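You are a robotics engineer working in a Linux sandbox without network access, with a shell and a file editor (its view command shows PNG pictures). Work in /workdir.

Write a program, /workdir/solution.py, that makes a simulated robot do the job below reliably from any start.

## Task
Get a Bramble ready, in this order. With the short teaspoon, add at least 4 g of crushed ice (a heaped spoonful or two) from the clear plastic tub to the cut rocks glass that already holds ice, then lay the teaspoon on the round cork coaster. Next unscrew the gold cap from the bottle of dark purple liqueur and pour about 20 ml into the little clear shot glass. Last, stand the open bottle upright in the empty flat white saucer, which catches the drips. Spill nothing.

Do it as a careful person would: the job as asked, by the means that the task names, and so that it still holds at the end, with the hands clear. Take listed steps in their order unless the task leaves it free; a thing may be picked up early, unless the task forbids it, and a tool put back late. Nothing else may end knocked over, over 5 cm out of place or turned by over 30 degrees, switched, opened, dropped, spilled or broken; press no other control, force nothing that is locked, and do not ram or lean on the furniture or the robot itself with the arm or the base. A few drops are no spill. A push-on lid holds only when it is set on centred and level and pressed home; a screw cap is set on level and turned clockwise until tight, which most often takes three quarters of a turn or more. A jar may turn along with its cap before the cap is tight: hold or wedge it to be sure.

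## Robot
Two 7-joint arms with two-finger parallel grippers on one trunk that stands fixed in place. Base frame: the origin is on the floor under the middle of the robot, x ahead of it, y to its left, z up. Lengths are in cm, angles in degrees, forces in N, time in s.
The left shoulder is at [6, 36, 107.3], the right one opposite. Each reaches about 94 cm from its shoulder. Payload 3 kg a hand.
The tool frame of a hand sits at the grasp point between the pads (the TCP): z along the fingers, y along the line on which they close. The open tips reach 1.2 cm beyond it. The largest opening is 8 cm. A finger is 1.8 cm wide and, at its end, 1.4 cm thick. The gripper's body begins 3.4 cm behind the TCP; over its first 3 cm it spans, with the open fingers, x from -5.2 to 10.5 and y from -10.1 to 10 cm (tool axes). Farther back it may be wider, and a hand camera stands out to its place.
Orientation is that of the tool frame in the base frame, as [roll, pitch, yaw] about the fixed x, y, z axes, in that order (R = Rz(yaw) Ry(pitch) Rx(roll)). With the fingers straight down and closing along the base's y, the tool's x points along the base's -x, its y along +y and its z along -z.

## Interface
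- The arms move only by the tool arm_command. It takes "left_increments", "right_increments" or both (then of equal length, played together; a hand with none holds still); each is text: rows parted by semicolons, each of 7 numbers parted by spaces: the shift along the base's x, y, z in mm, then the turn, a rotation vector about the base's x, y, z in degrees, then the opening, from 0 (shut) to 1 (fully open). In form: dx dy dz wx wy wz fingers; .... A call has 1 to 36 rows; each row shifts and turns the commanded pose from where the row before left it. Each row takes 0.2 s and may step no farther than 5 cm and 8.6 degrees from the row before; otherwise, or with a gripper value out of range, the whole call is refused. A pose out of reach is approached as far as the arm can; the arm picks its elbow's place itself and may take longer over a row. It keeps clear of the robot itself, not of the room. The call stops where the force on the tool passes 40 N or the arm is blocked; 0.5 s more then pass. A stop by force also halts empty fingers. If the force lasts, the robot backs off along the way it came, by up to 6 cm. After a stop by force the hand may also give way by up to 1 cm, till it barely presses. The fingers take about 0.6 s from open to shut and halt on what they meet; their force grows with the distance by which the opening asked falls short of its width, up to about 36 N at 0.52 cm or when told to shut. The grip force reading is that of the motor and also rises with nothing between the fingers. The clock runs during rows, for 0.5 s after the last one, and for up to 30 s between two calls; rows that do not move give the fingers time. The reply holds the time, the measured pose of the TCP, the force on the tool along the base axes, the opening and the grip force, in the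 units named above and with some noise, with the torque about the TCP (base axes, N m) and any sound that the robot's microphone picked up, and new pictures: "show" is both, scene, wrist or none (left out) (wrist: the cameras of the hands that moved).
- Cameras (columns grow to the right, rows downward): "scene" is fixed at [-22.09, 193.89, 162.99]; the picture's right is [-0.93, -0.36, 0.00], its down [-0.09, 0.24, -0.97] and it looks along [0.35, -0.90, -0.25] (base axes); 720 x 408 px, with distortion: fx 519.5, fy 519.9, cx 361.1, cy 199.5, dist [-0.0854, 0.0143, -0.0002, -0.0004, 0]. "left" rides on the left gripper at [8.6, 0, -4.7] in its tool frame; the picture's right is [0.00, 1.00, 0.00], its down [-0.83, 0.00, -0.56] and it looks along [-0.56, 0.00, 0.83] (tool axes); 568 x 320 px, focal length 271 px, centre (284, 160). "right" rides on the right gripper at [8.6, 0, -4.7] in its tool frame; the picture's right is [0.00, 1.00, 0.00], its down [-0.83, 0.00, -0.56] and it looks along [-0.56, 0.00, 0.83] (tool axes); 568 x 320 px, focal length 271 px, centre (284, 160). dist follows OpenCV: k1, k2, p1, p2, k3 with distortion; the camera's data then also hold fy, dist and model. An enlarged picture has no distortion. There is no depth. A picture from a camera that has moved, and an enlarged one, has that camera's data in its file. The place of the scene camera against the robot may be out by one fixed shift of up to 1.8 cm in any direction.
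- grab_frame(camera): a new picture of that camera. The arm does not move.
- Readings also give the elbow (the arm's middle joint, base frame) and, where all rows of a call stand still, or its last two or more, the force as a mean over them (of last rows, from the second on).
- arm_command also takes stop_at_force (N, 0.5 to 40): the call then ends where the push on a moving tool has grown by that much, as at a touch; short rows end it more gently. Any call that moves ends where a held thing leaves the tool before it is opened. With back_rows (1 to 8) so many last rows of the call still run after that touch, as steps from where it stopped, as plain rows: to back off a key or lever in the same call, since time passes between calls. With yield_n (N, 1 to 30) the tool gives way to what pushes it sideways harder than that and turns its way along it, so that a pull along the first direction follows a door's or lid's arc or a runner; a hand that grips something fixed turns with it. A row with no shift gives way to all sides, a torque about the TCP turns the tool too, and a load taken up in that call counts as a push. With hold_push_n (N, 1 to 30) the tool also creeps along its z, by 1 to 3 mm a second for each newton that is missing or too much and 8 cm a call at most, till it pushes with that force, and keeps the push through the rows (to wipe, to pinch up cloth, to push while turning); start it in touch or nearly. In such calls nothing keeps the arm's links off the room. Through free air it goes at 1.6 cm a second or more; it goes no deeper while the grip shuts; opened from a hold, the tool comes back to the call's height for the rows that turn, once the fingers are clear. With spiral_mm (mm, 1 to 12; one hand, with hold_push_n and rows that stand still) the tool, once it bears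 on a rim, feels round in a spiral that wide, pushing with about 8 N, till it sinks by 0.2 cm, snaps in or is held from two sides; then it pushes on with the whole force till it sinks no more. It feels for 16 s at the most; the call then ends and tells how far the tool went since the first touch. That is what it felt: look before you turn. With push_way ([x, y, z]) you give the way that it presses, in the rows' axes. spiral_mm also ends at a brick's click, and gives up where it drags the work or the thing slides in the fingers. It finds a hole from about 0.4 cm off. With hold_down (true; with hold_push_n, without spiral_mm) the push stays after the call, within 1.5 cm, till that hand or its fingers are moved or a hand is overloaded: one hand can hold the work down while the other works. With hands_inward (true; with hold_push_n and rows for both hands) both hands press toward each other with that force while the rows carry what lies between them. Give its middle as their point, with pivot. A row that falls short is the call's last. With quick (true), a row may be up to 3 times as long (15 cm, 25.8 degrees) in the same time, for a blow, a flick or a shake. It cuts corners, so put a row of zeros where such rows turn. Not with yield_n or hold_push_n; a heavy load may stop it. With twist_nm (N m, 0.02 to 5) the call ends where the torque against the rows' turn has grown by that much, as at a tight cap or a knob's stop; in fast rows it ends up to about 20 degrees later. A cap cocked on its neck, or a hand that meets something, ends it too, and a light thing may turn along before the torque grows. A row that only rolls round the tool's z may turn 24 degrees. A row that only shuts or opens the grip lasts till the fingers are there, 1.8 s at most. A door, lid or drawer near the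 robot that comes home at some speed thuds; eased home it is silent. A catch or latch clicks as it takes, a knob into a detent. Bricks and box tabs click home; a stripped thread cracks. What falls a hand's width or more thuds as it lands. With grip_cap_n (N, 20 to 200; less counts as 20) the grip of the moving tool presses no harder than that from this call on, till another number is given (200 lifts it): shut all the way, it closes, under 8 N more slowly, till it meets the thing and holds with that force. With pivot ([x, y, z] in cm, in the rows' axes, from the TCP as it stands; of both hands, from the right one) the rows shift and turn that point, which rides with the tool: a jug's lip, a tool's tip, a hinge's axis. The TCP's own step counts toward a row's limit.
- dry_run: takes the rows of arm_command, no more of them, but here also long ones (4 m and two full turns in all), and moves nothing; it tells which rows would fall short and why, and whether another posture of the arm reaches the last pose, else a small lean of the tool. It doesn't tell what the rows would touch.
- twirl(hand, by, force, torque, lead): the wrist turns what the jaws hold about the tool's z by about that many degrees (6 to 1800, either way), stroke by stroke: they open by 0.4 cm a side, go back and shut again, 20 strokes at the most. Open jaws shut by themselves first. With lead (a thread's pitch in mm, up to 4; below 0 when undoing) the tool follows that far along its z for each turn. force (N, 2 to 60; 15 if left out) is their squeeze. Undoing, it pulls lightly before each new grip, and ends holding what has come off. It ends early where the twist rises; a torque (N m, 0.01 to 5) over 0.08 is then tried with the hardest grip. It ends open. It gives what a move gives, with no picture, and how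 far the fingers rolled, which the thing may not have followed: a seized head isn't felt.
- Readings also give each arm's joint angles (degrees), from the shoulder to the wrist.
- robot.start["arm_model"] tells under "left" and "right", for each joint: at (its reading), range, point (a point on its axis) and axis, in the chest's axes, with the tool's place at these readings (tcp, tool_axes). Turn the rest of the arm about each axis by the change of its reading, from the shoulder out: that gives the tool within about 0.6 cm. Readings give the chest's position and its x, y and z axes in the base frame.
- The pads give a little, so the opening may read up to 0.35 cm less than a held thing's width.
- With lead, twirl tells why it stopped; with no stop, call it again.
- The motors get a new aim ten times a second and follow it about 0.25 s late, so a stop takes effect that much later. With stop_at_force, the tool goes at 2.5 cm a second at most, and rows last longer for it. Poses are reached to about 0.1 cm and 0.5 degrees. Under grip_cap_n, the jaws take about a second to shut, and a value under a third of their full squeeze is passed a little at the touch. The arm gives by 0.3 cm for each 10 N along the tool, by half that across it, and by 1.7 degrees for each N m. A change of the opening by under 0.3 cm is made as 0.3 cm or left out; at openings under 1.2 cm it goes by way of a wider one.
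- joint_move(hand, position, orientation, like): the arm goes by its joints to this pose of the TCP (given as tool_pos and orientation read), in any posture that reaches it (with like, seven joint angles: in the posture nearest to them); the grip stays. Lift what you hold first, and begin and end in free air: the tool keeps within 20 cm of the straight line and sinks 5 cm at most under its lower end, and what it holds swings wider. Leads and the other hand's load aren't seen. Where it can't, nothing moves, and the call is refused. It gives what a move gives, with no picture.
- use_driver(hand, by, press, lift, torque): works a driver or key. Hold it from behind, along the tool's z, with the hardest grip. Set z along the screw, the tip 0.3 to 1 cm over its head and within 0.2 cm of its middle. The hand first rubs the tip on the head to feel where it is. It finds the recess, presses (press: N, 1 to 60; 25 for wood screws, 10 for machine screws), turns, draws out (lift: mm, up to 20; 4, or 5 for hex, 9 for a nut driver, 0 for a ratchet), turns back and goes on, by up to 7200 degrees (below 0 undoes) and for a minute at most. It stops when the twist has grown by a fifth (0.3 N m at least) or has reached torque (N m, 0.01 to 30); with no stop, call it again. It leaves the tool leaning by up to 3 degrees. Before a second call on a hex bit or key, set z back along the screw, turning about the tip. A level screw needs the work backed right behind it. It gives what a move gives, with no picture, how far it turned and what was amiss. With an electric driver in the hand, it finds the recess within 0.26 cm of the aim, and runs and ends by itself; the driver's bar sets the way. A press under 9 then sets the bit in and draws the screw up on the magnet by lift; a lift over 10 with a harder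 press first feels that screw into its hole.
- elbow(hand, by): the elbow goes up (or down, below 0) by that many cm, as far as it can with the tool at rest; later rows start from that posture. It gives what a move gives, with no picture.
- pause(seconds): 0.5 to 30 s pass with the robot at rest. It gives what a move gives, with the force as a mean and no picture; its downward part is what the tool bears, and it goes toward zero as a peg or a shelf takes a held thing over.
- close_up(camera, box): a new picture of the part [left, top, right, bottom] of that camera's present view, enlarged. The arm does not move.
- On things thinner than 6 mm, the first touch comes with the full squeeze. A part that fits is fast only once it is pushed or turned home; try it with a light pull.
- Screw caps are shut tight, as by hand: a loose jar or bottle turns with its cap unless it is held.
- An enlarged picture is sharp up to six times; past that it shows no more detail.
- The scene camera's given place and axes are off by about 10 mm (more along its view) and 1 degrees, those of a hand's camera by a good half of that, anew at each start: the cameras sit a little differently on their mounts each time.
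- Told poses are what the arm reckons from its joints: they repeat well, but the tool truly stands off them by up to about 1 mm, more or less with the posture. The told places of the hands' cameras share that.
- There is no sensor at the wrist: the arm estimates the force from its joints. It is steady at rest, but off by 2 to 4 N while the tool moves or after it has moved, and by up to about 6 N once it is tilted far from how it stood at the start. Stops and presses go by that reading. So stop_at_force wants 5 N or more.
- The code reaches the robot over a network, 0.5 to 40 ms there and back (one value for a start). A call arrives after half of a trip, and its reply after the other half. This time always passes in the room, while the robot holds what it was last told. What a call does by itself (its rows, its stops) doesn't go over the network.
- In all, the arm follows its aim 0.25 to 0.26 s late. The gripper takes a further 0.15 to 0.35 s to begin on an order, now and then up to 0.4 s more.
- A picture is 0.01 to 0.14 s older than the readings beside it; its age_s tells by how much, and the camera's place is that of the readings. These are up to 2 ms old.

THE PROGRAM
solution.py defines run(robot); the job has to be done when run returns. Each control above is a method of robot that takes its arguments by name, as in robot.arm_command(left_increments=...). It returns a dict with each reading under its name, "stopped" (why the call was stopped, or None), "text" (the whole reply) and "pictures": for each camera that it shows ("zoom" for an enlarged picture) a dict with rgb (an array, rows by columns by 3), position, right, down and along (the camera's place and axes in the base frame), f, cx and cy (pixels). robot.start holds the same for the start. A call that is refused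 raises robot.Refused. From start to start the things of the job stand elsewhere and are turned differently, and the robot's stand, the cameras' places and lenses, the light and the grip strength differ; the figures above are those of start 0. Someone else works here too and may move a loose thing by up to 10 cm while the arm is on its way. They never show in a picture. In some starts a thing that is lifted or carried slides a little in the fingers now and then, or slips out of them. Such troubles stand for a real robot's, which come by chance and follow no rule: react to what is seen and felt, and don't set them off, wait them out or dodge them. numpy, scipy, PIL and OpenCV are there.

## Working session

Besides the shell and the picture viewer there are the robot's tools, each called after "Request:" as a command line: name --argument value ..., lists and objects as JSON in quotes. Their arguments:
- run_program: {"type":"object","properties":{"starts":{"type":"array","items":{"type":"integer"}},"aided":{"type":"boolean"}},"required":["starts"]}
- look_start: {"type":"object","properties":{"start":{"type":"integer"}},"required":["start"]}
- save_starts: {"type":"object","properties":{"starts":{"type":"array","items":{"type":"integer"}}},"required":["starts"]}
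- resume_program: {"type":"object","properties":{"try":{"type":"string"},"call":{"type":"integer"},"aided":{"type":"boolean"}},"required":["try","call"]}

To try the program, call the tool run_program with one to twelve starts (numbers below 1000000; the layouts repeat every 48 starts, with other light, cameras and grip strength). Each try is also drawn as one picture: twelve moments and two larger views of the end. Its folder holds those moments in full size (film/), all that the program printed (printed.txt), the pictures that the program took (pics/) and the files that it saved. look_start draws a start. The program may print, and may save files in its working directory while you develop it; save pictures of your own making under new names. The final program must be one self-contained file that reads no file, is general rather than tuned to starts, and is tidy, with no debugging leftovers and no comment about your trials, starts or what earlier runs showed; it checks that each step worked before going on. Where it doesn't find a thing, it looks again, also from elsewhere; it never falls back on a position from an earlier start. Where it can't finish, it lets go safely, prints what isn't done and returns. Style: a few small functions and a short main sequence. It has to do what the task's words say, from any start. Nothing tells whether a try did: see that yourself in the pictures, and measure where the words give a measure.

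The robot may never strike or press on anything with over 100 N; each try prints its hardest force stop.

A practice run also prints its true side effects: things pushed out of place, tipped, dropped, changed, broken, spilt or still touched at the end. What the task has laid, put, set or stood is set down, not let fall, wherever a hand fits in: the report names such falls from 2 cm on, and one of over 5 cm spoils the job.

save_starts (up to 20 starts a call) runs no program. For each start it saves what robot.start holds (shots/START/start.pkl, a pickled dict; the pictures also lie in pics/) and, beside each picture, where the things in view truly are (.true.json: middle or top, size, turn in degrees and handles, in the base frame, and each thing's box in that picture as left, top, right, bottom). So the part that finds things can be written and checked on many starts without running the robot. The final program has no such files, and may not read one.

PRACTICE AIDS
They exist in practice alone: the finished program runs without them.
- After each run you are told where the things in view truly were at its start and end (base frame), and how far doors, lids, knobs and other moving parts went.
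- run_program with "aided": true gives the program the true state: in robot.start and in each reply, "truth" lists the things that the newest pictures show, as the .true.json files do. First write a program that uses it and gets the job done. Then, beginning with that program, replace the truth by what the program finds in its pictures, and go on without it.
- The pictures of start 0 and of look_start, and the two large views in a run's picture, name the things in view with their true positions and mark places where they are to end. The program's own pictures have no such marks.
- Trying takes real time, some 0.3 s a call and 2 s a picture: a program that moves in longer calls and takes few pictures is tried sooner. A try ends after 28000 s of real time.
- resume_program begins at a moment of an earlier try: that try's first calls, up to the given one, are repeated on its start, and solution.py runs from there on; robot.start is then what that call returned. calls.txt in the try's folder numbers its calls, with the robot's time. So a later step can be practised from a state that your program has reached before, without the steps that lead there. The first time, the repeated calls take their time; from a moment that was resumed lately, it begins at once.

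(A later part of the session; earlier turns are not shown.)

```bash
cd /workdir && cat dev/p3_job.py
```

```text
# ---------------------------------------------------------------- picking and placing

def approach(arm, name, ways_to, skip=(), looks=1, gently=False):
    """Follow the best path to a thing through its first poses and look from each, as it may be moved.

    ways_to gives the paths to a place, and their dislike. Returns the path's index and the path, fitted to where the thing is now.
    """
    confirmed = False
    for _ in range(5):
        expected = arm.bar.places[name]
        index = (arm.glide if gently else arm.reach)(*ways_to(expected), skip)
        path = ways_to(expected)[0][index]
        for stage in range(looks):
            if stage:
                arm.follow([path[stage]], pace=2.0)
            seen, place = sight(snapshot(arm), name), arm.bar.places[name]
            if not (seen or confirmed) or apart(place, expected) > 1.2 or swing(place[2], expected[2]) > 6:
                break
            path = ways_to(place)[0][index]
        else:
            return index, path
        if stage:
            arm.follow(path[stage - 1::-1], pace=2.0)
        confirmed = not seen and apart(find(arm.bar, name), expected) < 1.2
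        if not seen and not arm.other.held:
            arm.other.park()
    raise Setback(f"the {name} does not stay in one place")


def close_on(arm, name, widths):
    arm.grip(0.0)
    if not widths[0] < arm.read("width") < widths[1]:
        arm.grip(min(1.0, widths[1] / 8 + 0.2))
        raise Setback(f"the fingers missed the {name}")


def touch_down(arm, pose):
    """Lower the tool to about this pose, feeling for the touch."""
    arm.follow([raised(pose, 1.5)], pace=2.0, stop_at_force=15)
    for force in (5, 8, 12):
        rows = int((arm.pose[0][2] - pose[0][2] + 0.7) / 0.12) + 1
        if not arm.play([(0, 0, -1.2, 0, 0, 0)] * rows, stop_at_force=force) or arm.pose[0][2] < pose[0][2] + 0.35:
            break
    if arm.pose[0][2] > pose[0][2] + 1.0:
        raise Setback(f"something is in the way of the {arm.name} hand")


def set_down(arm, pose, opening):
    arm.check_grip()
    touch_down(arm, pose)
    arm.forget_load()
    arm.grip(opening)


def put_aside(arm, poses, dislike, opening):
    """Put the load down at the easiest of these poses of the tool."""
    set_down(arm, poses[arm.reach([[raised(pose, 12), pose] for pose in poses], dislike)], opening)
    arm.rise()


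# ---------------------------------------------------------------- the ice

# Holds on the teaspoon: how far from its middle toward the bowl, the hand's turn and lean, and a cost.
WORKING_HOLDS = [(along, 0, lean, abs(along + 2.3) / 3 + abs(lean - 36) / 40) for along in (-2.3, -1.5, -3.2) for lean in (36, 25)]
SHIFTING_HOLDS = [(along, turn, lean, cost + abs(lean - 15) / 100) for along, cost in ((1.0, 4), (-2.3, 4), (-5, 4.3), (4.65, 4.6))
                  for turn in (0, 180) for lean in (-10, 0, 15, 30, 40)]
SKEW_HOLDS = [(along, turn + skew, lean, 5 + abs(skew) / 30 + abs(lean - 15) / 100) for along in (-2.3, -5)
              for turn in (0, 180) for skew in (-60, -40, -20, 20, 40, 60) for lean in (0, 20, 40)]
HANDLE_FLAT = 0.3

# A stroke through the ice: the bowl's advance, its height over the ice and its pitch.
STROKE = [(-3.5, 1.1, 40), (-1.5, -1.6, 40), (0, -2.4, 33), (0.6, -1.8, 25), (0.6, 0.6, 20)]
SHALLOWEST_ICE = 4.4

# For emptying the spoon: its advance and height from the middle of the rocks glass's foot, and the share of the full pitch.
TIPPING = [(-0.9, 13.5, 0), (-1.0, 11.9, 0.35), (-0.6, 11.7, 1)]


def spoon_grasp(place, hold):
    along, turn, lean, _ = hold
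    return over(place, 1.4 + abs(lean) / 130) + along * toward(place[2]), tool_axes(place[2] + turn, lean)


def spoon_in_grip(place, hold):
    """Where the teaspoon lies once the closing fingers have turned it square to them."""
    yaw = place[2] + (hold[1] + 90) % 180 - 90
    return (*(over(place) + hold[0] * (toward(place[2]) - toward(yaw)))[:2], yaw)


def spoon_room(bar, place):
    """How far the teaspoon would be at this place from other things, and from the counter's edge."""
    balls = np.array([(*(over(place) + along * toward(place[2])), 1.5) for along in range(-7, 8, 2)])
    return min(gaps(balls, bar.blocks(["teaspoon"])).min(), *(bar.along_and_depth(end)[1] - 1 for end in balls[[0, -1]]))


def bowl_at(arm, point, heading, pitch, aslant=0):
    """The tool's pose that has the teaspoon's bowl at the point, and tipped forward or so much aslant."""
    return arm.carrying(point, spin(UP, heading) @ spin(toward(90 + aslant), pitch), BOWL)


def spoon_landing(arm, place, height, pitch):
    """The tool's pose that brings the teaspoon to rest at a place, on its bowl first if it is pitched."""
    return bowl_at(arm, over(place, height) + spin(UP, place[2]) @ BOWL, place[2], pitch)


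def put_spoon_aside(arm):
    """Lay the teaspoon nearby, where there is room to take its handle for scooping."""
    bar, here = arm.bar, arm.load_place
    places = [(*spot[:2], here[2] + turn) for spot in bar.free_spots(here, 30, 2.5) for turn in range(0, 360, 20)]
    places = [place for place in places if spoon_room(bar, place) > 1.5]
    strains = arm.least_strain([spoon_grasp(place, WORKING_HOLDS[0]) for place in places])
    dislike = [2 * strain + apart(place, here) / 30 + swing(place[2], here[2]) / 400 for place, strain in zip(places, strains)]
    put_aside(arm, [spoon_landing(arm, place, 0, pitch) for place, pitch in product(places, (0, 18))],
              np.add.outer(dislike, (0, 2)).ravel(), 0.3 + arm.read("width") / 8)


def press_level(arm, place, hold):
    """Press on the end of the teaspoon's handle: a spoon that lies rolled would turn on edge between the pads."""
    arm.grip(0.0)
    touch_down(arm, spoon_grasp(place, (-5.3, *hold[1:])))
    arm.follow([raised(arm.pose, 1.5), raised(spoon_grasp(place, hold), 2.5)], pace=2.0)


def take_spoon(arm):
    """Take the teaspoon by its handle; where the hand has no room for that, first lay it elsewhere."""
    holds = WORKING_HOLDS + SHIFTING_HOLDS + SKEW_HOLDS

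    def grasps(place):
        return ([[raised(spoon_grasp(place, hold), up) for up in (13, 5, 0)] for hold in holds],
                [np.inf if hold in SKEW_HOLDS and spoon_room(arm.bar, spoon_in_grip(place, hold)) < -1 else hold[3] for hold in holds])

    for _ in range(3):
        arm.grip(0.6)
        index, (*_, grasp) = approach(arm, "teaspoon", grasps, skip=["teaspoon"], looks=2)
        place, by_bowl = spoon_in_grip(arm.bar.places["teaspoon"], holds[index]), holds[index][0] > 3
        if index < len(WORKING_HOLDS):
            press_level(arm, place, holds[index])
        arm.grip(0.6 if by_bowl or holds[index] in SKEW_HOLDS else 0.35)
        with suppress(Setback):
            arm.follow([grasp], pace=0.5, stop_at_force=10)
        close_on(arm, "teaspoon", (2.2, 3.2) if by_bowl else (0.1, 1.3))
        arm.note_load("teaspoon", over(place), spin(UP, place[2]))
        arm.follow([raised(grasp, 13)], pace=2.0)
        if index < len(WORKING_HOLDS):
            return
        put_spoon_aside(arm)
    raise Setback("there is no room to take the teaspoon's handle")


def check_spoon(arm):
    """Hold the empty teaspoon over the bare counter, to see how it sits in the fingers now."""
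    arm.check_grip()
    if arm.read("width") < HANDLE_FLAT:
        raise Setback("the teaspoon has turned on edge")
    position, axes = arm.load_pose
    here = position + axes @ BOWL
    options = list(product(arm.bar.free_spots(here, 25, 6), (0, -40, 40)))
    with suppress(Setback):
        arm.glide([[bowl_at(arm, over(spot, 13.5), bearing(axes[:, 0]) + turn, 0)] for spot, turn in options],
                  [apart(spot, here) / 20 + abs(turn) / 100 for spot, turn in options], pace=4.0)
    refit(arm, snapshot(arm), "empty bowl", (1, 0, 0.15), (2.0, 16), 0.02)


def scoop(arm, sites):
    """Fill the spoon at the best of the sites: points on the ice, in the tub's own axes. Returns that site."""
    options = list(product([site for site in sites if site[2] > SHALLOWEST_ICE - 1], (0, 180), (0, -20, 20), (0, 8)))

    def strokes(tub):
        paths = []
        for site, way, slant, steeper in options:
            point, heading = over(tub) + spin(UP, tub[2]) @ np.maximum(site, (-9, -9, SHALLOWEST_ICE)), tub[2] + way + slant
            lifted = over(point + 0.6 * toward(heading), 13)
            paths.append([bowl_at(arm, over(point - 3.5 * toward(heading), 18), heading, 10),
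                          bowl_at(arm, over(point - 3.5 * toward(heading), 13), heading, 40)]
                         + [bowl_at(arm, point + s * toward(heading) + z * UP, heading, pitch + steeper) for s, z, pitch in STROKE]
                         + [bowl_at(arm, lifted - 2 * UP, heading, 20), bowl_at(arm, lifted, heading, 0)])
        return paths, [-site[2] / 2 + abs(slant) / 100 + steeper / 10 for site, _, slant, steeper in options]

    index, path = approach(arm, "tub", strokes, looks=2)
    arm.follow(path[2:3], pace=2.0, stop_at_force=15)
    with suppress(Setback):
        arm.follow(path[3:-2], pace=0.5, stop_at_force=15)
    arm.follow(path[-2:], pace=1.0)
    return options[index][0]


def tip_into_glass(arm):
    """Empty the spoon into the rocks glass; returns how many spoonfuls went in."""
    turns = list(product(range(-240, 241, 30), range(-60, 61, 20), (0, -35, 35), (0, 12)))
    position, axes = arm.load_pose

    def tips(glass):
        halfway, heading = over((position + axes @ BOWL + over(glass)) / 2, 13.5), bearing(axes[:, 0])
        paths = [[bowl_at(arm, halfway, heading + before / 2, 0)] for before, *_ in turns]
        for (path, (before, during, aslant, flatter)), (advance, height, share) in product(zip(paths, turns), TIPPING):
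            way = heading + before + during * share
            path.append(bowl_at(arm, over(glass, height) + advance * toward(way + aslant), way, share * (85 - flatter), aslant))
        return paths, np.abs(turns) @ (1 / 900, 1 / 900, 1 / 60, 1 / 50)

    _, path = approach(arm, "rocks glass", tips, gently=True)
    load = spoonfuls(arm)
    arm.follow(path[1:], pace=1.5)
    arm.act("pause", seconds=0.7)
    arm.follow(path[2:0:-1])
    return max(0.0, load - spoonfuls(arm))


def add_ice(bar):
    arm = bar.arm_for("teaspoon", bar.places["tub"])
    if not arm.held:
        arm.other.park()
        bar.ice_sites = ice_sites(arm)
        take_spoon(arm)
    for _ in range(3):
        check_spoon(arm)
        taken = scoop(arm, bar.ice_sites)
        bar.ice_sites = [site - UP * (apart(site, taken) < 2.5) for site in bar.ice_sites]
        bar.spoonfuls += tip_into_glass(arm)
        if bar.spoonfuls > 1.5:
            return
    raise Setback("the spoon brings up too little ice")


def lay_spoon(bar):
    arm = bar.arm_for("teaspoon", bar.places["tub"])
    if not arm.held:
        take_spoon(arm)
    check_spoon(arm)
    options = list(product(range(0, 360, 20), (0, 9, 18)))

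    def landings(coaster):
        poses = [spoon_landing(arm, (*(over(coaster) - 0.6 * toward(heading))[:2], heading), 0.5, pitch) for heading, pitch in options]
        return [[raised(pose, 13), raised(pose, 4), pose] for pose in poses], [pitch / 9 for _, pitch in options]

    _, (above, _, landing) = approach(arm, "coaster", landings, skip=["coaster"], looks=2)
    set_down(arm, landing, 0.35)
    arm.follow([above])
    if apart(find(bar, "teaspoon", arm), find(bar, "coaster", arm)) > 2.5:
        raise Setback("the teaspoon is not on the coaster")
    arm.park()


# ---------------------------------------------------------------- the liqueur

MEASURE = 20.0
LIP = np.array([0.0, 0.0, 22.3])
CARRY_HEIGHT = 11.5


def take_bottle(bar):
    """Take the bottle round its body from the side, unless it is held already; returns the arm that holds it."""
    arm = bar.arm_for("bottle", np.add(bar.places.get("bottle", 0), bar.places["saucer"]) / 2)
    options = list(product(range(0, 360, 15), (9.3, 10.5)))

    def grasps(place):
        return ([[(over(place, height + up) - back * toward(heading), tool_axes(heading, 88))
                  for back, up in ((9.3, 9), (5.3, 6), (2.8, 5), (0.3, 0))] for heading, height in options],
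                [(height - 9.3) / 4 for _, height in options])

    if not arm.held:
        arm.other.park()
        arm.grip(1.0)
        index, path = approach(arm, "bottle", grasps, skip=["bottle"], looks=3)
        arm.follow(path[-1:], pace=0.7, stop_at_force=12)
        close_on(arm, "bottle", (5.4, 6.3))
        arm.note_load("bottle", over(bar.places["bottle"]), spin(UP, options[index][0]))
    return arm


def upright(arm, point, heading):
    return arm.carrying(point, spin(UP, heading))


def carry_bottle(arm, spots, dislike, skip=()):
    """Carry the bottle upright to above the easiest of these spots; returns the tool's pose down there."""
    here, paths, costs = arm.load_place, [], []
    for (spot, cost), height, turn, early in product(zip(spots, dislike), (3.5, 7.5, CARRY_HEIGHT), range(-160, 161, 20), (0, 0.6)):
        paths.append([upright(arm, over(here, height), here[2] + early * turn),
                      upright(arm, over(spot, height), here[2] + turn), upright(arm, over(spot, 0.5), here[2] + turn)])
        costs.append(cost + height / 30 + abs(turn) / 400 + early / 3)
    return raised(paths[arm.glide(paths, costs, skip)][2], -0.5)


def carry_bottle_aside(arm, near):
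    spots = sorted(arm.bar.free_spots(near, 40, 5), key=lambda spot: apart(spot, near))[:30:3]
    return carry_bottle(arm, spots, np.linspace(0, 0.6, len(spots)))


def release_bottle(arm, landing):
    set_down(arm, landing, 1.0)
    position, axes = arm.pose
    arm.follow([(position - back * toward(bearing(axes[:, 2])) + up * UP, axes) for back, up in ((2.5, 2), (6, 4), (9, 9))], pace=1.5)


def reach_for_cap(helper):
    """Look at the bottle's top from two sides and bring the open fingers round the cap; returns False if it is off."""
    holder = helper.other
    options = list(product(range(0, 360, 30), (-70, 70)))

    def descents(cap):
        return [[(cap + up * UP, tool_axes(heading + share * turn, 0)) for up, share in ((10, 1), (10, 0), (1.5, 0))] for heading, turn in options]

    expected = holder.load_pose[0] + 20.6 * holder.load_pose[1][:, 2]
    helper.grip(0.7)
    index = helper.reach(descents(expected), others=holder.balls()[0, :-len(LOAD_BALLS["bottle"])])
    pictures = [snapshot(helper)]
    helper.follow(descents(expected)[index][1:2])
    pictures.append(snapshot(helper))
    cap, score = shifted(pictures, "cap", expected, np.eye(3), (1.6, 1.6, 2), 0.2)
    if shifted(pictures, "neck", holder.load_pose[0], np.eye(3), (1.6, 1.6, 1.2), 0.2)[1] > max(score - 0.08, 0.58):
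        return False
    if score < CLEARLY:
        raise Setback("the cap is not to be seen")
    holder.note_load("bottle", holder.load_pose[0] + cap - expected, holder.load_pose[1])
    helper.follow(descents(cap)[index][1:2])
    helper.follow(descents(cap)[index][2:], pace=0.5, stop_at_force=10)
    return True


def unscrew(arm):
    with suppress(Setback):
        for _ in range(3):
            arm.act("twirl", hand=arm.name, by=-720, force=30, torque=1.5, lead=-3)
            if 2.5 < arm.read("width") < 3.25:
                arm.opening = 0.0
                arm.follow([raised(arm.pose, 4)], pace=0.6, stop_at_force=12)
                arm.note_load("cap", arm.pose[0] - 1.5 * UP, spin(UP, bearing(arm.pose[1][:, 0])))
                return
    arm.grip(0.7)
    raise Setback("the cap does not come off")


def uncap(bar):
    """One hand holds the bottle just clear of the counter, and the other unscrews the cap."""
    holder = take_bottle(bar)
    helper, here = holder.other, holder.load_place
    spots = sorted((spot for spot in bar.free_spots(here, 60, 5) if apart(spot, helper.shoulder) < 64), key=lambda spot: apart(spot, here))[:30:3]
    between = over((holder.shoulder + helper.shoulder) / 2 + (45, 0, 0))
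    holder.follow([raised(carry_bottle(holder, [*spots, between], [*np.linspace(0, 0.6, len(spots)), 3]), 0.6)], pace=1.5)
    if reach_for_cap(helper):
        unscrew(helper)
        helper.check_grip()


def put_cap_aside(arm):
    spots = [spot for spot in arm.bar.free_spots(arm.pose[0], 45, 4) if apart(spot, arm.bar.places["shot glass"]) > 12]
    options = list(product(spots, ((180, 0), (120, 0), (240, 0), (0, 20))))
    put_aside(arm, [(over(spot, 1.5 + lean / 40), tool_axes(bearing(spot - arm.shoulder) + turn, lean)) for spot, (turn, lean) in options],
              [(apart(spot, arm.shoulder) + apart(spot, arm.pose[0]) + lean) / 40 for spot, (_, lean) in options], 0.6)


def put_cap_away(bar):
    for arm in bar.arms:
        if arm.held == "cap":
            try:
                put_cap_aside(arm)
            except Setback:
                arm.park()
                if arm.other.held:
                    carry_bottle_aside(arm.other, bar.places["saucer"])
                raise
            arm.park()


def pouring_pose(arm, glass, way, tilt, lift=0.0):
    """The tool's pose for a way to pour: the neck's heading, the hand's turn from it, and spare height."""
    heading, turn, spare = way
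    sine, cosine = np.sin(np.radians(tilt)), np.cos(np.radians(tilt))
    lip = over(glass, max(8.4, 2.4 + 22.3 * cosine + 3 * sine) + spare + lift) - toward(heading) * (0.3 + max(0, 60 - tilt) / 5)
    return arm.carrying(lip, spin(toward(heading + 90), tilt) @ spin(UP, heading + turn), LIP)


def plan_pour(holder, glass):
    """A way to pour for which the other hand's camera can see the glass: the way, its path and that view."""
    watcher, centre, here = holder.other, over(glass, 3.5), holder.load_place
    ways = list(product(range(0, 360, 15), range(-45, 46, 15), (0, 1.5)))
    paths = [[upright(holder, over(here, CARRY_HEIGHT), here[2])]
             + [pouring_pose(holder, glass, way, tilt, lift) for tilt, lift in ((0, 9), (30, 5), (60, 1), (75, 0), (95, 0))]
             for way in ways]
    across = bearing(watcher.shoulder - holder.shoulder)
    dislike = np.array([abs(turn) / 100 + lift / 4 + swing(heading, across) / 250 for heading, turn, lift in ways])
    for plan in holder.straight_way(paths, dislike):
        heading, others = ways[plan[0]][0], holder.balls(plan[1][-3:]).reshape(-1, 4)
        views = [view for view in product((22, 30, 42), range(0, 360, 15), (15, 25, 35))
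                 if swing(view[1], heading) > 50 and clear_sight(watcher, view_pose(centre, *view), centre, "shot glass", others[:len(FOREARM)])]
        awkward = [abs(swing(way, heading) - 100) / 100 + distance / 60 + down / 60 for distance, way, down in views]
        look = watcher.plan([[view_pose(centre, *view)] for view in views], awkward, others=others)
        if look:
            return ways[plan[0]], paths[plan[0]], view_pose(centre, *views[look[0]])
    raise Setback("there is no room to pour")


def trickle(holder, watcher, glass, way, tilt):
    """Tilt the bottle on little by little while the level rises, and tilt it back at the measure."""
    bar, first, settled = holder.bar, close_up(watcher, over(glass, 5), 6.5), False
    brightness, fit, depth = wall_brightness(first, glass), locate([first], "shot glass", glass, (0.6, 0.6))[1], bar.depth_poured
    while tilt < 94:
        picture = close_up(watcher, over(glass, 5), 6.5)
        if bar.depth_poured == depth and locate([picture], "shot glass", glass, (0.6, 0.6))[1] < 0.6 * fit:
            raise Setback("the shot glass has been moved")
        darkening, before = brightness - wall_brightness(picture, glass), millilitres(bar.depth_poured)
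        bar.depth_poured = depth + dark_depth(darkening)
        volume = millilitres(bar.depth_poured)
        if settled and volume > MEASURE - 3.5:
            return
        settled = volume + 0.7 * (volume - before) > MEASURE
        step = -5 if settled else 0 if volume - before > 1.5 else 0.2 if (darkening > 0.35).mean() > 0.003 else 0.5
        if holder.play(holder.legs([pouring_pose(holder, glass, way, tilt + step)], pouring_pose(holder, glass, way, tilt))):
            raise Setback("the bottle has met something")
        if settled:
            holder.act("pause", seconds=1.0)
        tilt += step
    raise Setback("the level in the shot glass does not rise")


def pour(bar):
    holder = take_bottle(bar)
    with suppress(Setback):
        find(bar, "shot glass", looks=1)
    watcher, glass = holder.other, bar.places["shot glass"]
    watcher.park()
    way, path, view = plan_pour(holder, glass)
    holder.follow(path[:4] + [pouring_pose(holder, glass, way, 70)], pace=2.0)
    try:
        if apart(find(bar, "shot glass"), glass) > 1.2:
            raise Setback("the shot glass is not under the bottle")
        glass = bar.places["shot glass"]
        watcher.park()
        watcher.reach([[view]])
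        refit(holder, snapshot(watcher), "neck", UP, (2.5, 10), 0.15)
        holder.follow([pouring_pose(holder, glass, way, 74)], pace=1.0)
        trickle(holder, watcher, glass, way, 74)
    finally:
        holder.follow([pouring_pose(holder, glass, way, 70)], pace=2.0)
        watcher.park()
        holder.follow(path[3:0:-1], pace=2.0)


def stand_bottle(bar):
    holder = take_bottle(bar)
    expected = bar.places["saucer"]
    position, axes = carry_bottle(holder, [expected], [0], skip=["saucer"])
    moved = over(find(bar, "saucer")) - over(expected)
    if np.linalg.norm(moved) > 1.5:
        raise Setback("the saucer has been moved")
    release_bottle(holder, (position + moved + 0.6 * UP, axes))
    if apart(find(bar, "bottle", holder), find(bar, "saucer", holder.other)) > 2.5:
        raise Setback("the bottle is not in the saucer")
    for arm in bar.arms:
        arm.park()


# ---------------------------------------------------------------- the job

STEPS = {
    "looking the counter over": survey,
    "adding the ice": add_ice,
    "laying the teaspoon on the coaster": lay_spoon,
    "unscrewing the cap": uncap,
    "putting the cap down": put_cap_away,
    "pouring the liqueur": pour,
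    "standing the bottle in the saucer": stand_bottle,
}


def recover(bar, thoroughly):
    """After a setback: clear the empty hands away, and look for what has slipped out of them, or for everything."""
    lost = [arm.held for arm in bar.arms if arm.lost_load]
    for arm in bar.arms:
        if arm.held in lost:
            arm.forget_load()
        if not arm.held:
            arm.park()
    for name in list(bar.places) if thoroughly else lost:
        with suppress(Setback):
            find(bar, name)
    for arm in bar.arms:
        if arm.held == "teaspoon" and (arm.read("width") < HANDLE_FLAT or spoonfuls(arm) < 0.8):
            put_spoon_aside(arm)
        if not arm.held:
            arm.park()


def persist(bar, step):
    """Try a step a few times, in ever more varied ways; returns whether it was done."""
    for attempt in range(7):
        bar.variety = 0.25 * max(0, attempt - 1)
        try:
            if attempt:
                recover(bar, thoroughly=attempt % 3 == 0)
            step(bar)
            return True
        except Setback as setback:
            print(f"Setback: {setback}.")
    return False


def let_go(bar):
    """Put down whatever the hands hold, and clear them away."""
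    for arm in sorted(bar.arms, key=lambda arm: arm.held == "bottle"):
        with suppress(Setback):
            if arm.held == "bottle":
                release_bottle(arm, carry_bottle_aside(arm, arm.load_place))
            elif arm.held:
                (put_cap_aside if arm.held == "cap" else put_spoon_aside)(arm)
            arm.park()


def run(robot):
    bar = Bar(robot)
    for done, step in enumerate(STEPS.values()):
        if not persist(bar, step):
            let_go(bar)
            print("Not done:", ", ".join(list(STEPS)[done:]) + ".")
            return
    print(f"Done: the ice is in, and {millilitres(bar.depth_poured):.0f} ml are poured.")
```

```bash
cd /workdir && cat dev/p2_camera.py dev/p2b_vision.py
```

```text
# ---------------------------------------------------------------- pictures

class Picture:
    """A picture from a hand's camera, and the way from points in the room to its pixels."""

    def __init__(self, arm, data):
        self.arm, (self.tcp, self.tool) = arm, arm.pose
        self.rgb, self.focal, self.middle = data["rgb"], data["f"], np.array([data["cx"], data["cy"]])
        self.told = np.array(data["position"]), np.array([data["right"], data["down"], data["along"]])
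        self.in_front = np.concatenate([placed(each.riding()[len(HAND_BALLS):], *each.pose) for each in (arm, arm.other)])

    def camera(self, error=None):
        """The camera's place and axes, corrected for how it truly sits on its mount."""
        error = self.arm.camera_error if error is None else error
        return self.told[0] + self.tool @ error[:3], self.told[1] @ spin(self.tool @ error[3:], 1.0).T

    def pixels(self, points, error=None):
        position, axes = self.camera(error)
        seen = (points - position) @ axes.T
        return self.middle + self.focal * seen[..., :2] / np.maximum(seen[..., 2:], 0.1)

    def unhidden(self):
        """An image that is 0 where fingers or a load may hide the counter, and 1 elsewhere."""
        (position, axes), image = self.camera(), np.ones(self.rgb.shape[:2], np.float32)
        depths = (self.in_front[:, :3] - position) @ axes[2]
        for pixel, radius, depth in zip(self.pixels(self.in_front[:, :3]), self.in_front[:, 3], depths):
            if depth > radius:
                cv2.circle(image, pixel.astype(int).tolist(), int(1.1 * self.focal * radius / depth), 0, -1)
        return image

    def sample(self, points, image=None):
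        """The colours at a grid of points; NaN outside the picture."""
        image = self.rgb.astype(np.float32) if image is None else image
        return cv2.remap(image, self.pixels(points).astype(np.float32), None, cv2.INTER_LINEAR, borderValue=(np.nan,) * 3)


def snapshot(arm):
    return Picture(arm, arm.bar.robot.grab_frame(camera=arm.name)["pictures"][arm.name])


def close_up(arm, point, radius):
    """An enlarged picture of a ball about the point, or None if the point is out of view."""
    lens = arm.bar.robot.start["pictures"][arm.name]
    position, axes = arm.pose
    seen = CAMERA_AXES @ (axes.T @ (point - position) - CAMERA_PLACE)
    size, scale = np.array(lens["rgb"].shape[1::-1]), lens["f"] / max(seen[2], 0.1)
    middle, reach = (lens["cx"], lens["cy"]) + scale * seen[:2], scale * radius
    if (middle < 0).any() or (middle > size).any():
        return None
    box = [*np.maximum(middle - reach, 0), *np.minimum(middle + reach, size - 1)]
    return Picture(arm, arm.bar.robot.close_up(camera=arm.name, box=[int(side) for side in box])["pictures"]["zoom"])


def grid(centre, first, second, half_sizes, step):
    """Points on a plane, in rows along the first direction and columns along the second."""
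    a, b = (np.arange(-round(half / step), round(half / step) + 1) * step for half in half_sizes)
    return centre + a[:, None, None] * first + b[None, :, None] * second


def clear_sight(arm, pose, point, name, others=None):
    """Whether neither a thing nor the other arm hides the point from the camera at this pose of the tool."""
    line = np.column_stack([np.linspace(point, pose[0] + pose[1] @ CAMERA_PLACE, 20), np.linspace(2, 0.5, 20)])
    others = arm.other.balls()[0, :BARE_ARM] if others is None else others
    tall = [block for block in arm.bar.blocks([name]) if block[2][3] > 2]
    return gaps(line, tall).min() > 0 and (cdist(line[:, :3], others[:, :3]) - others[:, 3] - line[:, 3:]).min() > 0


def look_at(arm, point, name, distances, downs=(70, 50, 35, 25), avoid=None):
    """Bring the camera to where it has a free view of the point, and not along the heading to avoid."""
    views = [view for view in product(distances, range(0, 360, 30), downs) if clear_sight(arm, view_pose(point, *view), point, name)]
    dislike = [distance / 25 - down / 70 + (avoid is not None and swing(heading, avoid) < 50) for distance, heading, down in views]
    return views[arm.reach([[view_pose(point, *view)] for view in views], dislike)][1]


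# ---------------------------------------------------------------- outlines

def ring(radius, height, count=24, half_angle=180):
    return np.array([radius * toward(angle) + height * UP for angle in np.linspace(-half_angle, half_angle, count + 1)])


def bowl(length, width, count, half_angle=160):
    """An egg shape about the middle of the teaspoon's bowl."""
    return [(4.75 + length * x, width * y * (1 - 0.13 * x), 1.1) for x, y, _ in ring(1, 0, count, half_angle)]


def line(start, end, count):
    return np.linspace(start, end, count + 1)


def sides(start, end, count):
    """A straight line and its mirror image on the other side of the x axis."""
    return [line(start, end, count) * (1, side, 1) for side in (-1, 1)]


def tub_rim(length, width):
    corner = (6.6, 4, 0) + ring(width - 4, 8.6, 3, 35) @ spin(UP, -45)
    return (sides((-7, width, 8.6), (7, width, 8.6), 7) + [line((x, -4.4, 8.6), (x, 4.4, 8.6), 5) for x in (-length, length)]
            + [corner * (x, y, 1) for x in (-1, 1) for y in (-1, 1)])


def outline(edges, blank=(), inside=(), outside=()):
    """A thing's looks as strokes: lines that lie on edges, on none, on its own kind of surface, and beside that.

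    The rows are each stroke's x, y and z, its direction, and its weights for edge and for surface.
    """
    return np.float32([(*(a + b) / 2, *(b - a) / 4, *weights)
                       for lines, weights in ((edges, (1, 0)), (blank, (-1, 0)), (inside, (0, 1)), (outside, (0, -1)))
                       for points in map(np.array, lines) for a, b in zip(points, points[1:])]).T


# The corner of an open finger's dark pad in the tool frame, and the edges (y, z) that lie about it.
FINGERTIP = np.array([0.9, 4.96, 0.97])
FINGER_EDGES = [((0, -0.1), (0.06, -1.45))] * 2 + [((0.5, -0.2), (0.56, -1.45)), ((-0.75, 0), (0.4, 0)), ((-0.75, -1.55), (-0.1, -1.55))]

CLEARLY, FAINTLY = 0.5, 0.42

# The x axis of a round thing points to the camera.
ROUND = ("rocks glass", "coaster", "bottle", "neck", "cap", "shot glass", "saucer")
IN_HAND = ("finger", "empty bowl", "neck", "cap")
OUTLINES = {
    "finger": outline([line((0, *a), (0, *b), 5) for a, b in FINGER_EDGES],
                      inside=[line((0, 0.25, -0.2), (0, 0.3, -1.3), 5)], outside=[line((0, -0.25, -0.2), (0, -0.2, -1.3), 5)]),
    "counter": outline([line((x, -75, z), (x, 30, z), 29) for x, z in ((0, 0), (31.3, 0.5))]),
    "lemon board": outline([line((-8, 0, z), (8, 0, z), 8) for z in (0, 2)] + [line((x, -2, 2), (x, -12, 2), 5) for x in (-9, 9)],
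                           inside=[line((-7, y, 2), (7, y, 2), 5) for y in (-1, -8)], outside=[line((-7, 3, 0), (7, 3, 0), 8)]),
    "tub": outline(tub_rim(8.9, 6.3) + tub_rim(8.2, 5.6), inside=sides((-5, 2, 3), (5, 2, 3), 6), outside=[ring(15, 3, 12)]),
    "rocks glass": outline([ring(4.0, 9.6, 28)], inside=[ring(2.2, 2, 10), ring(2.5, 5, 12)], outside=[ring(5.5, 0, 8, 100)]),
    "teaspoon": outline([bowl(2.25, 1.42, 18), *sides((-6.8, 0.33, 0.2), (2, 0.3, 1.3), 7)],
                        blank=sides((-14, 0.33, 0.2), (-8, 0.33, 0.2), 5) + sides((8, 0.33, 0.2), (13, 0.33, 0.2), 3),
                        inside=[bowl(2.1, 1.25, 22, 100), line((-6.8, 0, 0.2), (2.5, 0, 1.3), 10)],
                        outside=[*sides((-9, 1.2, 0), (1, 1.9, 1), 6), bowl(3.9, 3, 12, 125)] * 2 + sides((0.9, 0.9, 1.1), (2, 0.9, 1.1), 5)),
    "empty bowl": outline([bowl(2.23, 1.405, 30), *sides((-1, 0.27, 0.95), (2, 0.21, 1.3), 6)],
                          blank=[bowl(2.43, 1.6, 24, 150)], outside=[bowl(1.63, 0.91, 8)]),
    "coaster": outline([ring(5.0, 0.6, 28)], inside=[ring(3.8, 0.6, 10)], outside=[ring(6.5, 0.6, 10)]),
    "bottle": outline([*sides((0.9, 2.86, 1), (0.9, 2.86, 12.5), 9), *sides((-0.5, 2.76, 14.2), (-0.26, 1.48, 16.8), 5),
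                       ring(2.95, 0.4, 6, 70), ring(1.5, 20.4, 8, 70), ring(1.45, 22.6, 10)],
                      inside=[ring(1.5, 20.4, 4, 70), ring(1.5, 22, 4, 70)]),
    "neck": outline([ring(1.15, 22.3, 16), ring(1.55, 20.4, 20), *sides((0, 1.15, 17.5), (0, 1.15, 22), 5)], inside=[ring(1.45, 20.35, 12, 110)]),
    "cap": outline([ring(1.5, 2, 16), *sides((0, 1.55, 0.2), (0, 1.55, 1.8), 3)], inside=[ring(1.4, 1, 8, 70)]),
    "shot glass": outline([ring(2.35, 6.0), *sides((0, 1.95, 1.3), (0, 2.45, 5.8), 3)]),
    "saucer": outline([ring(6.7, 1.7, 28)], inside=[ring(5.5, 1.5, 10)], outside=[ring(8.2, 1.5, 10)]),
}


def tensor(image, blur):
    """The structure tensor: its two parts that tell an edge's direction, and its strength."""
    dy, dx = np.gradient(cv2.GaussianBlur(np.log(image + np.float32(25)), (0, 0), max(0.6, blur / 2)), axis=(0, 1))
    return cv2.GaussianBlur(np.dstack([(dx * dx - dy * dy).sum(2), 2 * (dx * dy).sum(2), (dx * dx + dy * dy).sum(2)]), (0, 0), blur)


def sparkle(rgb, _):
    """How much each pixel's surroundings glitter like crushed ice, from 0 to 1."""
    a, b, strength = cv2.split(cv2.GaussianBlur(tensor(rgb, 1.0), (0, 0), 2.5))
    return np.clip((strength - 1.3 * np.hypot(a, b)) / (strength + 0.012) * 1.6, 0, 1)


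def steeliness(rgb, blur):
    strength = cv2.GaussianBlur(tensor(rgb, 0.8)[..., 2], (0, 0), blur)
    return strength / (strength + 0.008) * (1 - yellowness(rgb, blur))


def yellowness(rgb, _):
    red, green, blue = cv2.split(np.log(cv2.GaussianBlur(rgb, (0, 0), 1) + np.float32(25)))
    yellow = np.minimum(red, green + 0.2) - blue
    return np.clip((yellow - np.median(yellow)) / 0.25, 0, 1)


def whiteness(rgb, _):
    darkest = cv2.GaussianBlur(rgb, (0, 0), 1).min(2).astype(np.float32)
    return np.clip(darkest / 100 - 1.1, 0, 1)


def lightness(rgb, _):
    return np.clip(np.log(cv2.GaussianBlur(rgb, (0, 0), 1).mean(2, dtype=np.float32) + 25) - 4.3, 0, 1)


SURFACES = {"finger": lightness, "teaspoon": steeliness, "saucer": whiteness,
            **dict.fromkeys(("lemon board", "coaster", "bottle", "neck", "cap"), yellowness)}


def features(picture, name, blur):
    """Per pixel: the doubled angle of the edge there, about 1 long where it is clear, the thing's surface, and if it counts."""
    edges, surface = tensor(picture.rgb, blur), SURFACES.get(name, sparkle)(picture.rgb, blur)
    layers = np.dstack([edges[..., :2] / (edges[..., 2:] + np.float32(0.003 / blur)), surface, np.ones_like(surface)])
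    return layers if name in IN_HAND else layers * picture.unhidden()[..., None]


def agreement(picture, layers, strokes, positions, axes):
    """For each pose of the strokes: the sum of how well they fit the picture, and the weight of those in view."""
    eye, camera = picture.camera()
    lens = np.array([[picture.focal, 0, picture.middle[0]], [0, picture.focal, picture.middle[1]], [0, 0, 1]]) @ camera
    turned = np.float32(lens @ axes).reshape(-1, 3)
    x, y, depth = (turned @ strokes[:3] + np.float32((positions - eye) @ lens.T).reshape(-1, 1)).reshape(len(axes), 3, -1).swapaxes(0, 1)
    dx, dy, dz = (turned @ strokes[3:6]).reshape(len(axes), 3, -1).swapaxes(0, 1)
    x, y = x / np.maximum(depth, 0.1), y / np.maximum(depth, 0.1)
    dx, dy = dx - x * dz, dy - y * dz
    a, b, surface, shown = cv2.split(cv2.remap(layers, x, y, cv2.INTER_LINEAR))
    return ((a * (dy * dy - dx * dx) - 2 * b * dx * dy) / (dx * dx + dy * dy + 1e-9) @ strokes[6] + surface @ strokes[7],
            shown @ np.maximum(strokes[6:], 0).sum(0))


def match(pictures, name, pose_at, spans, steps, share=0.6):
    """The parameters within the spans at which a thing's outline fits the pictures best, and how well (0 to 1).

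    At least this share of the outline should be in view. The first step is in cm.
    Each round searches a finer grid about the best of the round before.
    """
    best, spans, steps, strokes = np.zeros((1, len(spans))), np.array(spans, float), np.array(steps, float), OUTLINES[name]
    for keep in (30, 2, 1):
        offsets = np.stack(np.meshgrid(*[np.arange(-n, n + 1) for n in np.round(spans / steps)]), -1).reshape(-1, 1, len(steps))
        tried = (best + offsets * steps).reshape(-1, len(steps))
        total = np.zeros((2, len(tried)))
        for picture in pictures:
            positions, axes = pose_at(tried)
            to_eye = picture.camera()[0] - positions
            if name in ROUND:
                axes = axes @ spin(UP, bearing((to_eye[:, None] @ axes)[:, 0].T))
            blur = 0.5 * steps[0] * picture.focal / np.linalg.norm(to_eye, axis=1).mean()
            layers = features(picture, name, max(0.8, blur))
            for first in range(0, len(tried), 2000):
                total[:, first:first + 2000] += agreement(picture, layers, strokes, positions[first:first + 2000], axes[first:first + 2000])
        score = total[0] / np.maximum(total[1], share * np.maximum(strokes[6:], 0).sum() * min(len(pictures), 3))
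        best, spans, steps = tried[np.argsort(-score)[:keep]], 0.67 * steps * (spans > 0), steps / 3
    return best[0], score.max()


def locate(pictures, name, around, spans, turn=180, step=0.6, height=0.0, share=0.6):
    """The place of a thing within the spans along and across the yaw of a place, and how well it fits."""
    def pose_at(params):
        return over(around, height) + params[:, :2] @ spin(UP, around[2]).T[:2], spin(UP, around[2] + params[:, 2])

    lever = np.abs(OUTLINES[name][:2, OUTLINES[name][6] > 0]).max()
    turn = 0 if name in ROUND else min(turn, 90) if name == "tub" else turn
    best, score = match(pictures, name, pose_at, (*spans, turn), (step, step, 75 * step / lever), share)
    return (*pose_at(best[None])[0][0, :2], around[2] + best[2]), score


def shifted(pictures, name, position, axes, spans, step):
    """Where an outline truly is that is expected at this pose, within the spans along its axes, and how well it fits."""
    shift, score = match(pictures, name, lambda params: (position + params @ axes.T, np.tile(axes, (len(params), 1, 1))), spans, [step] * 3)
    return position + axes @ shift, score


def refit(holder, picture, name, spine, spans, margin):
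    """Allow for a load that has slid along its spine and pivoted between the pads; far only if that fits better by the margin."""
    def pose_at(params):
        tool = holder.pose[1] @ spin((0, 1, 0), params[:, 1])
        offsets = holder.hold[0] + params[:, :1] * (holder.hold[1] @ spine) + params[:, 2:] * (0, 1, 0)
        return holder.pose[0] + (tool @ offsets[..., None])[..., 0], tool @ holder.hold[1]

    near, far = (match([picture], name, pose_at, (*limits, 0.2), (0.15, limits[1] / 8, 0.1)) for limits in ((0.3, 2), spans))
    best, score = far if far[1] > near[1] + margin else near
    if score > FAINTLY:
        holder.note_load(holder.held, *(part[0] for part in pose_at(best[None])))


def calibrate(bar, pictures, landmarks):
    """Work out how the cameras sit on their mounts, so that all pictures agree on the fingertips and the landmarks."""
    sightings = []
    for picture, side in product(pictures, (-1, 1)):
        tip = picture.tcp + picture.tool @ (FINGERTIP * (1, side, 1))
        found, _ = shifted([picture], "finger", tip, picture.tool * (1, side, 1), (0, 1.8, 1.8), 0.1)
        sightings.append((picture, -1, tip, picture.pixels(found)))
    for (index, (name, place, height)), picture in product(enumerate(landmarks), pictures):
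        found, score = locate([picture], name, place, (2.5, 2.5), turn=0, step=0.5, height=height)
        level = height + OUTLINES[name][2, 0]
        if score > 0.5:
            sightings.append((picture, index, over(place, level), picture.pixels(over(found, level))))

    def misses(values):
        errors, shifts = dict(zip(bar.arms, values[:12].reshape(2, 6))), np.pad(values[12:].reshape(-1, 2), ((0, 1), (0, 1)))
        return np.concatenate([picture.pixels(point + shifts[index], errors[picture.arm]) - pixel
                               for picture, index, point, pixel in sightings] + [values[:12]])

    fitted = least_squares(misses, np.zeros(12 + 2 * len(landmarks)), loss="soft_l1", f_scale=0.6).x
    for arm, error in zip(bar.arms, fitted[:12].reshape(2, 6)):
        arm.camera_error = error
```

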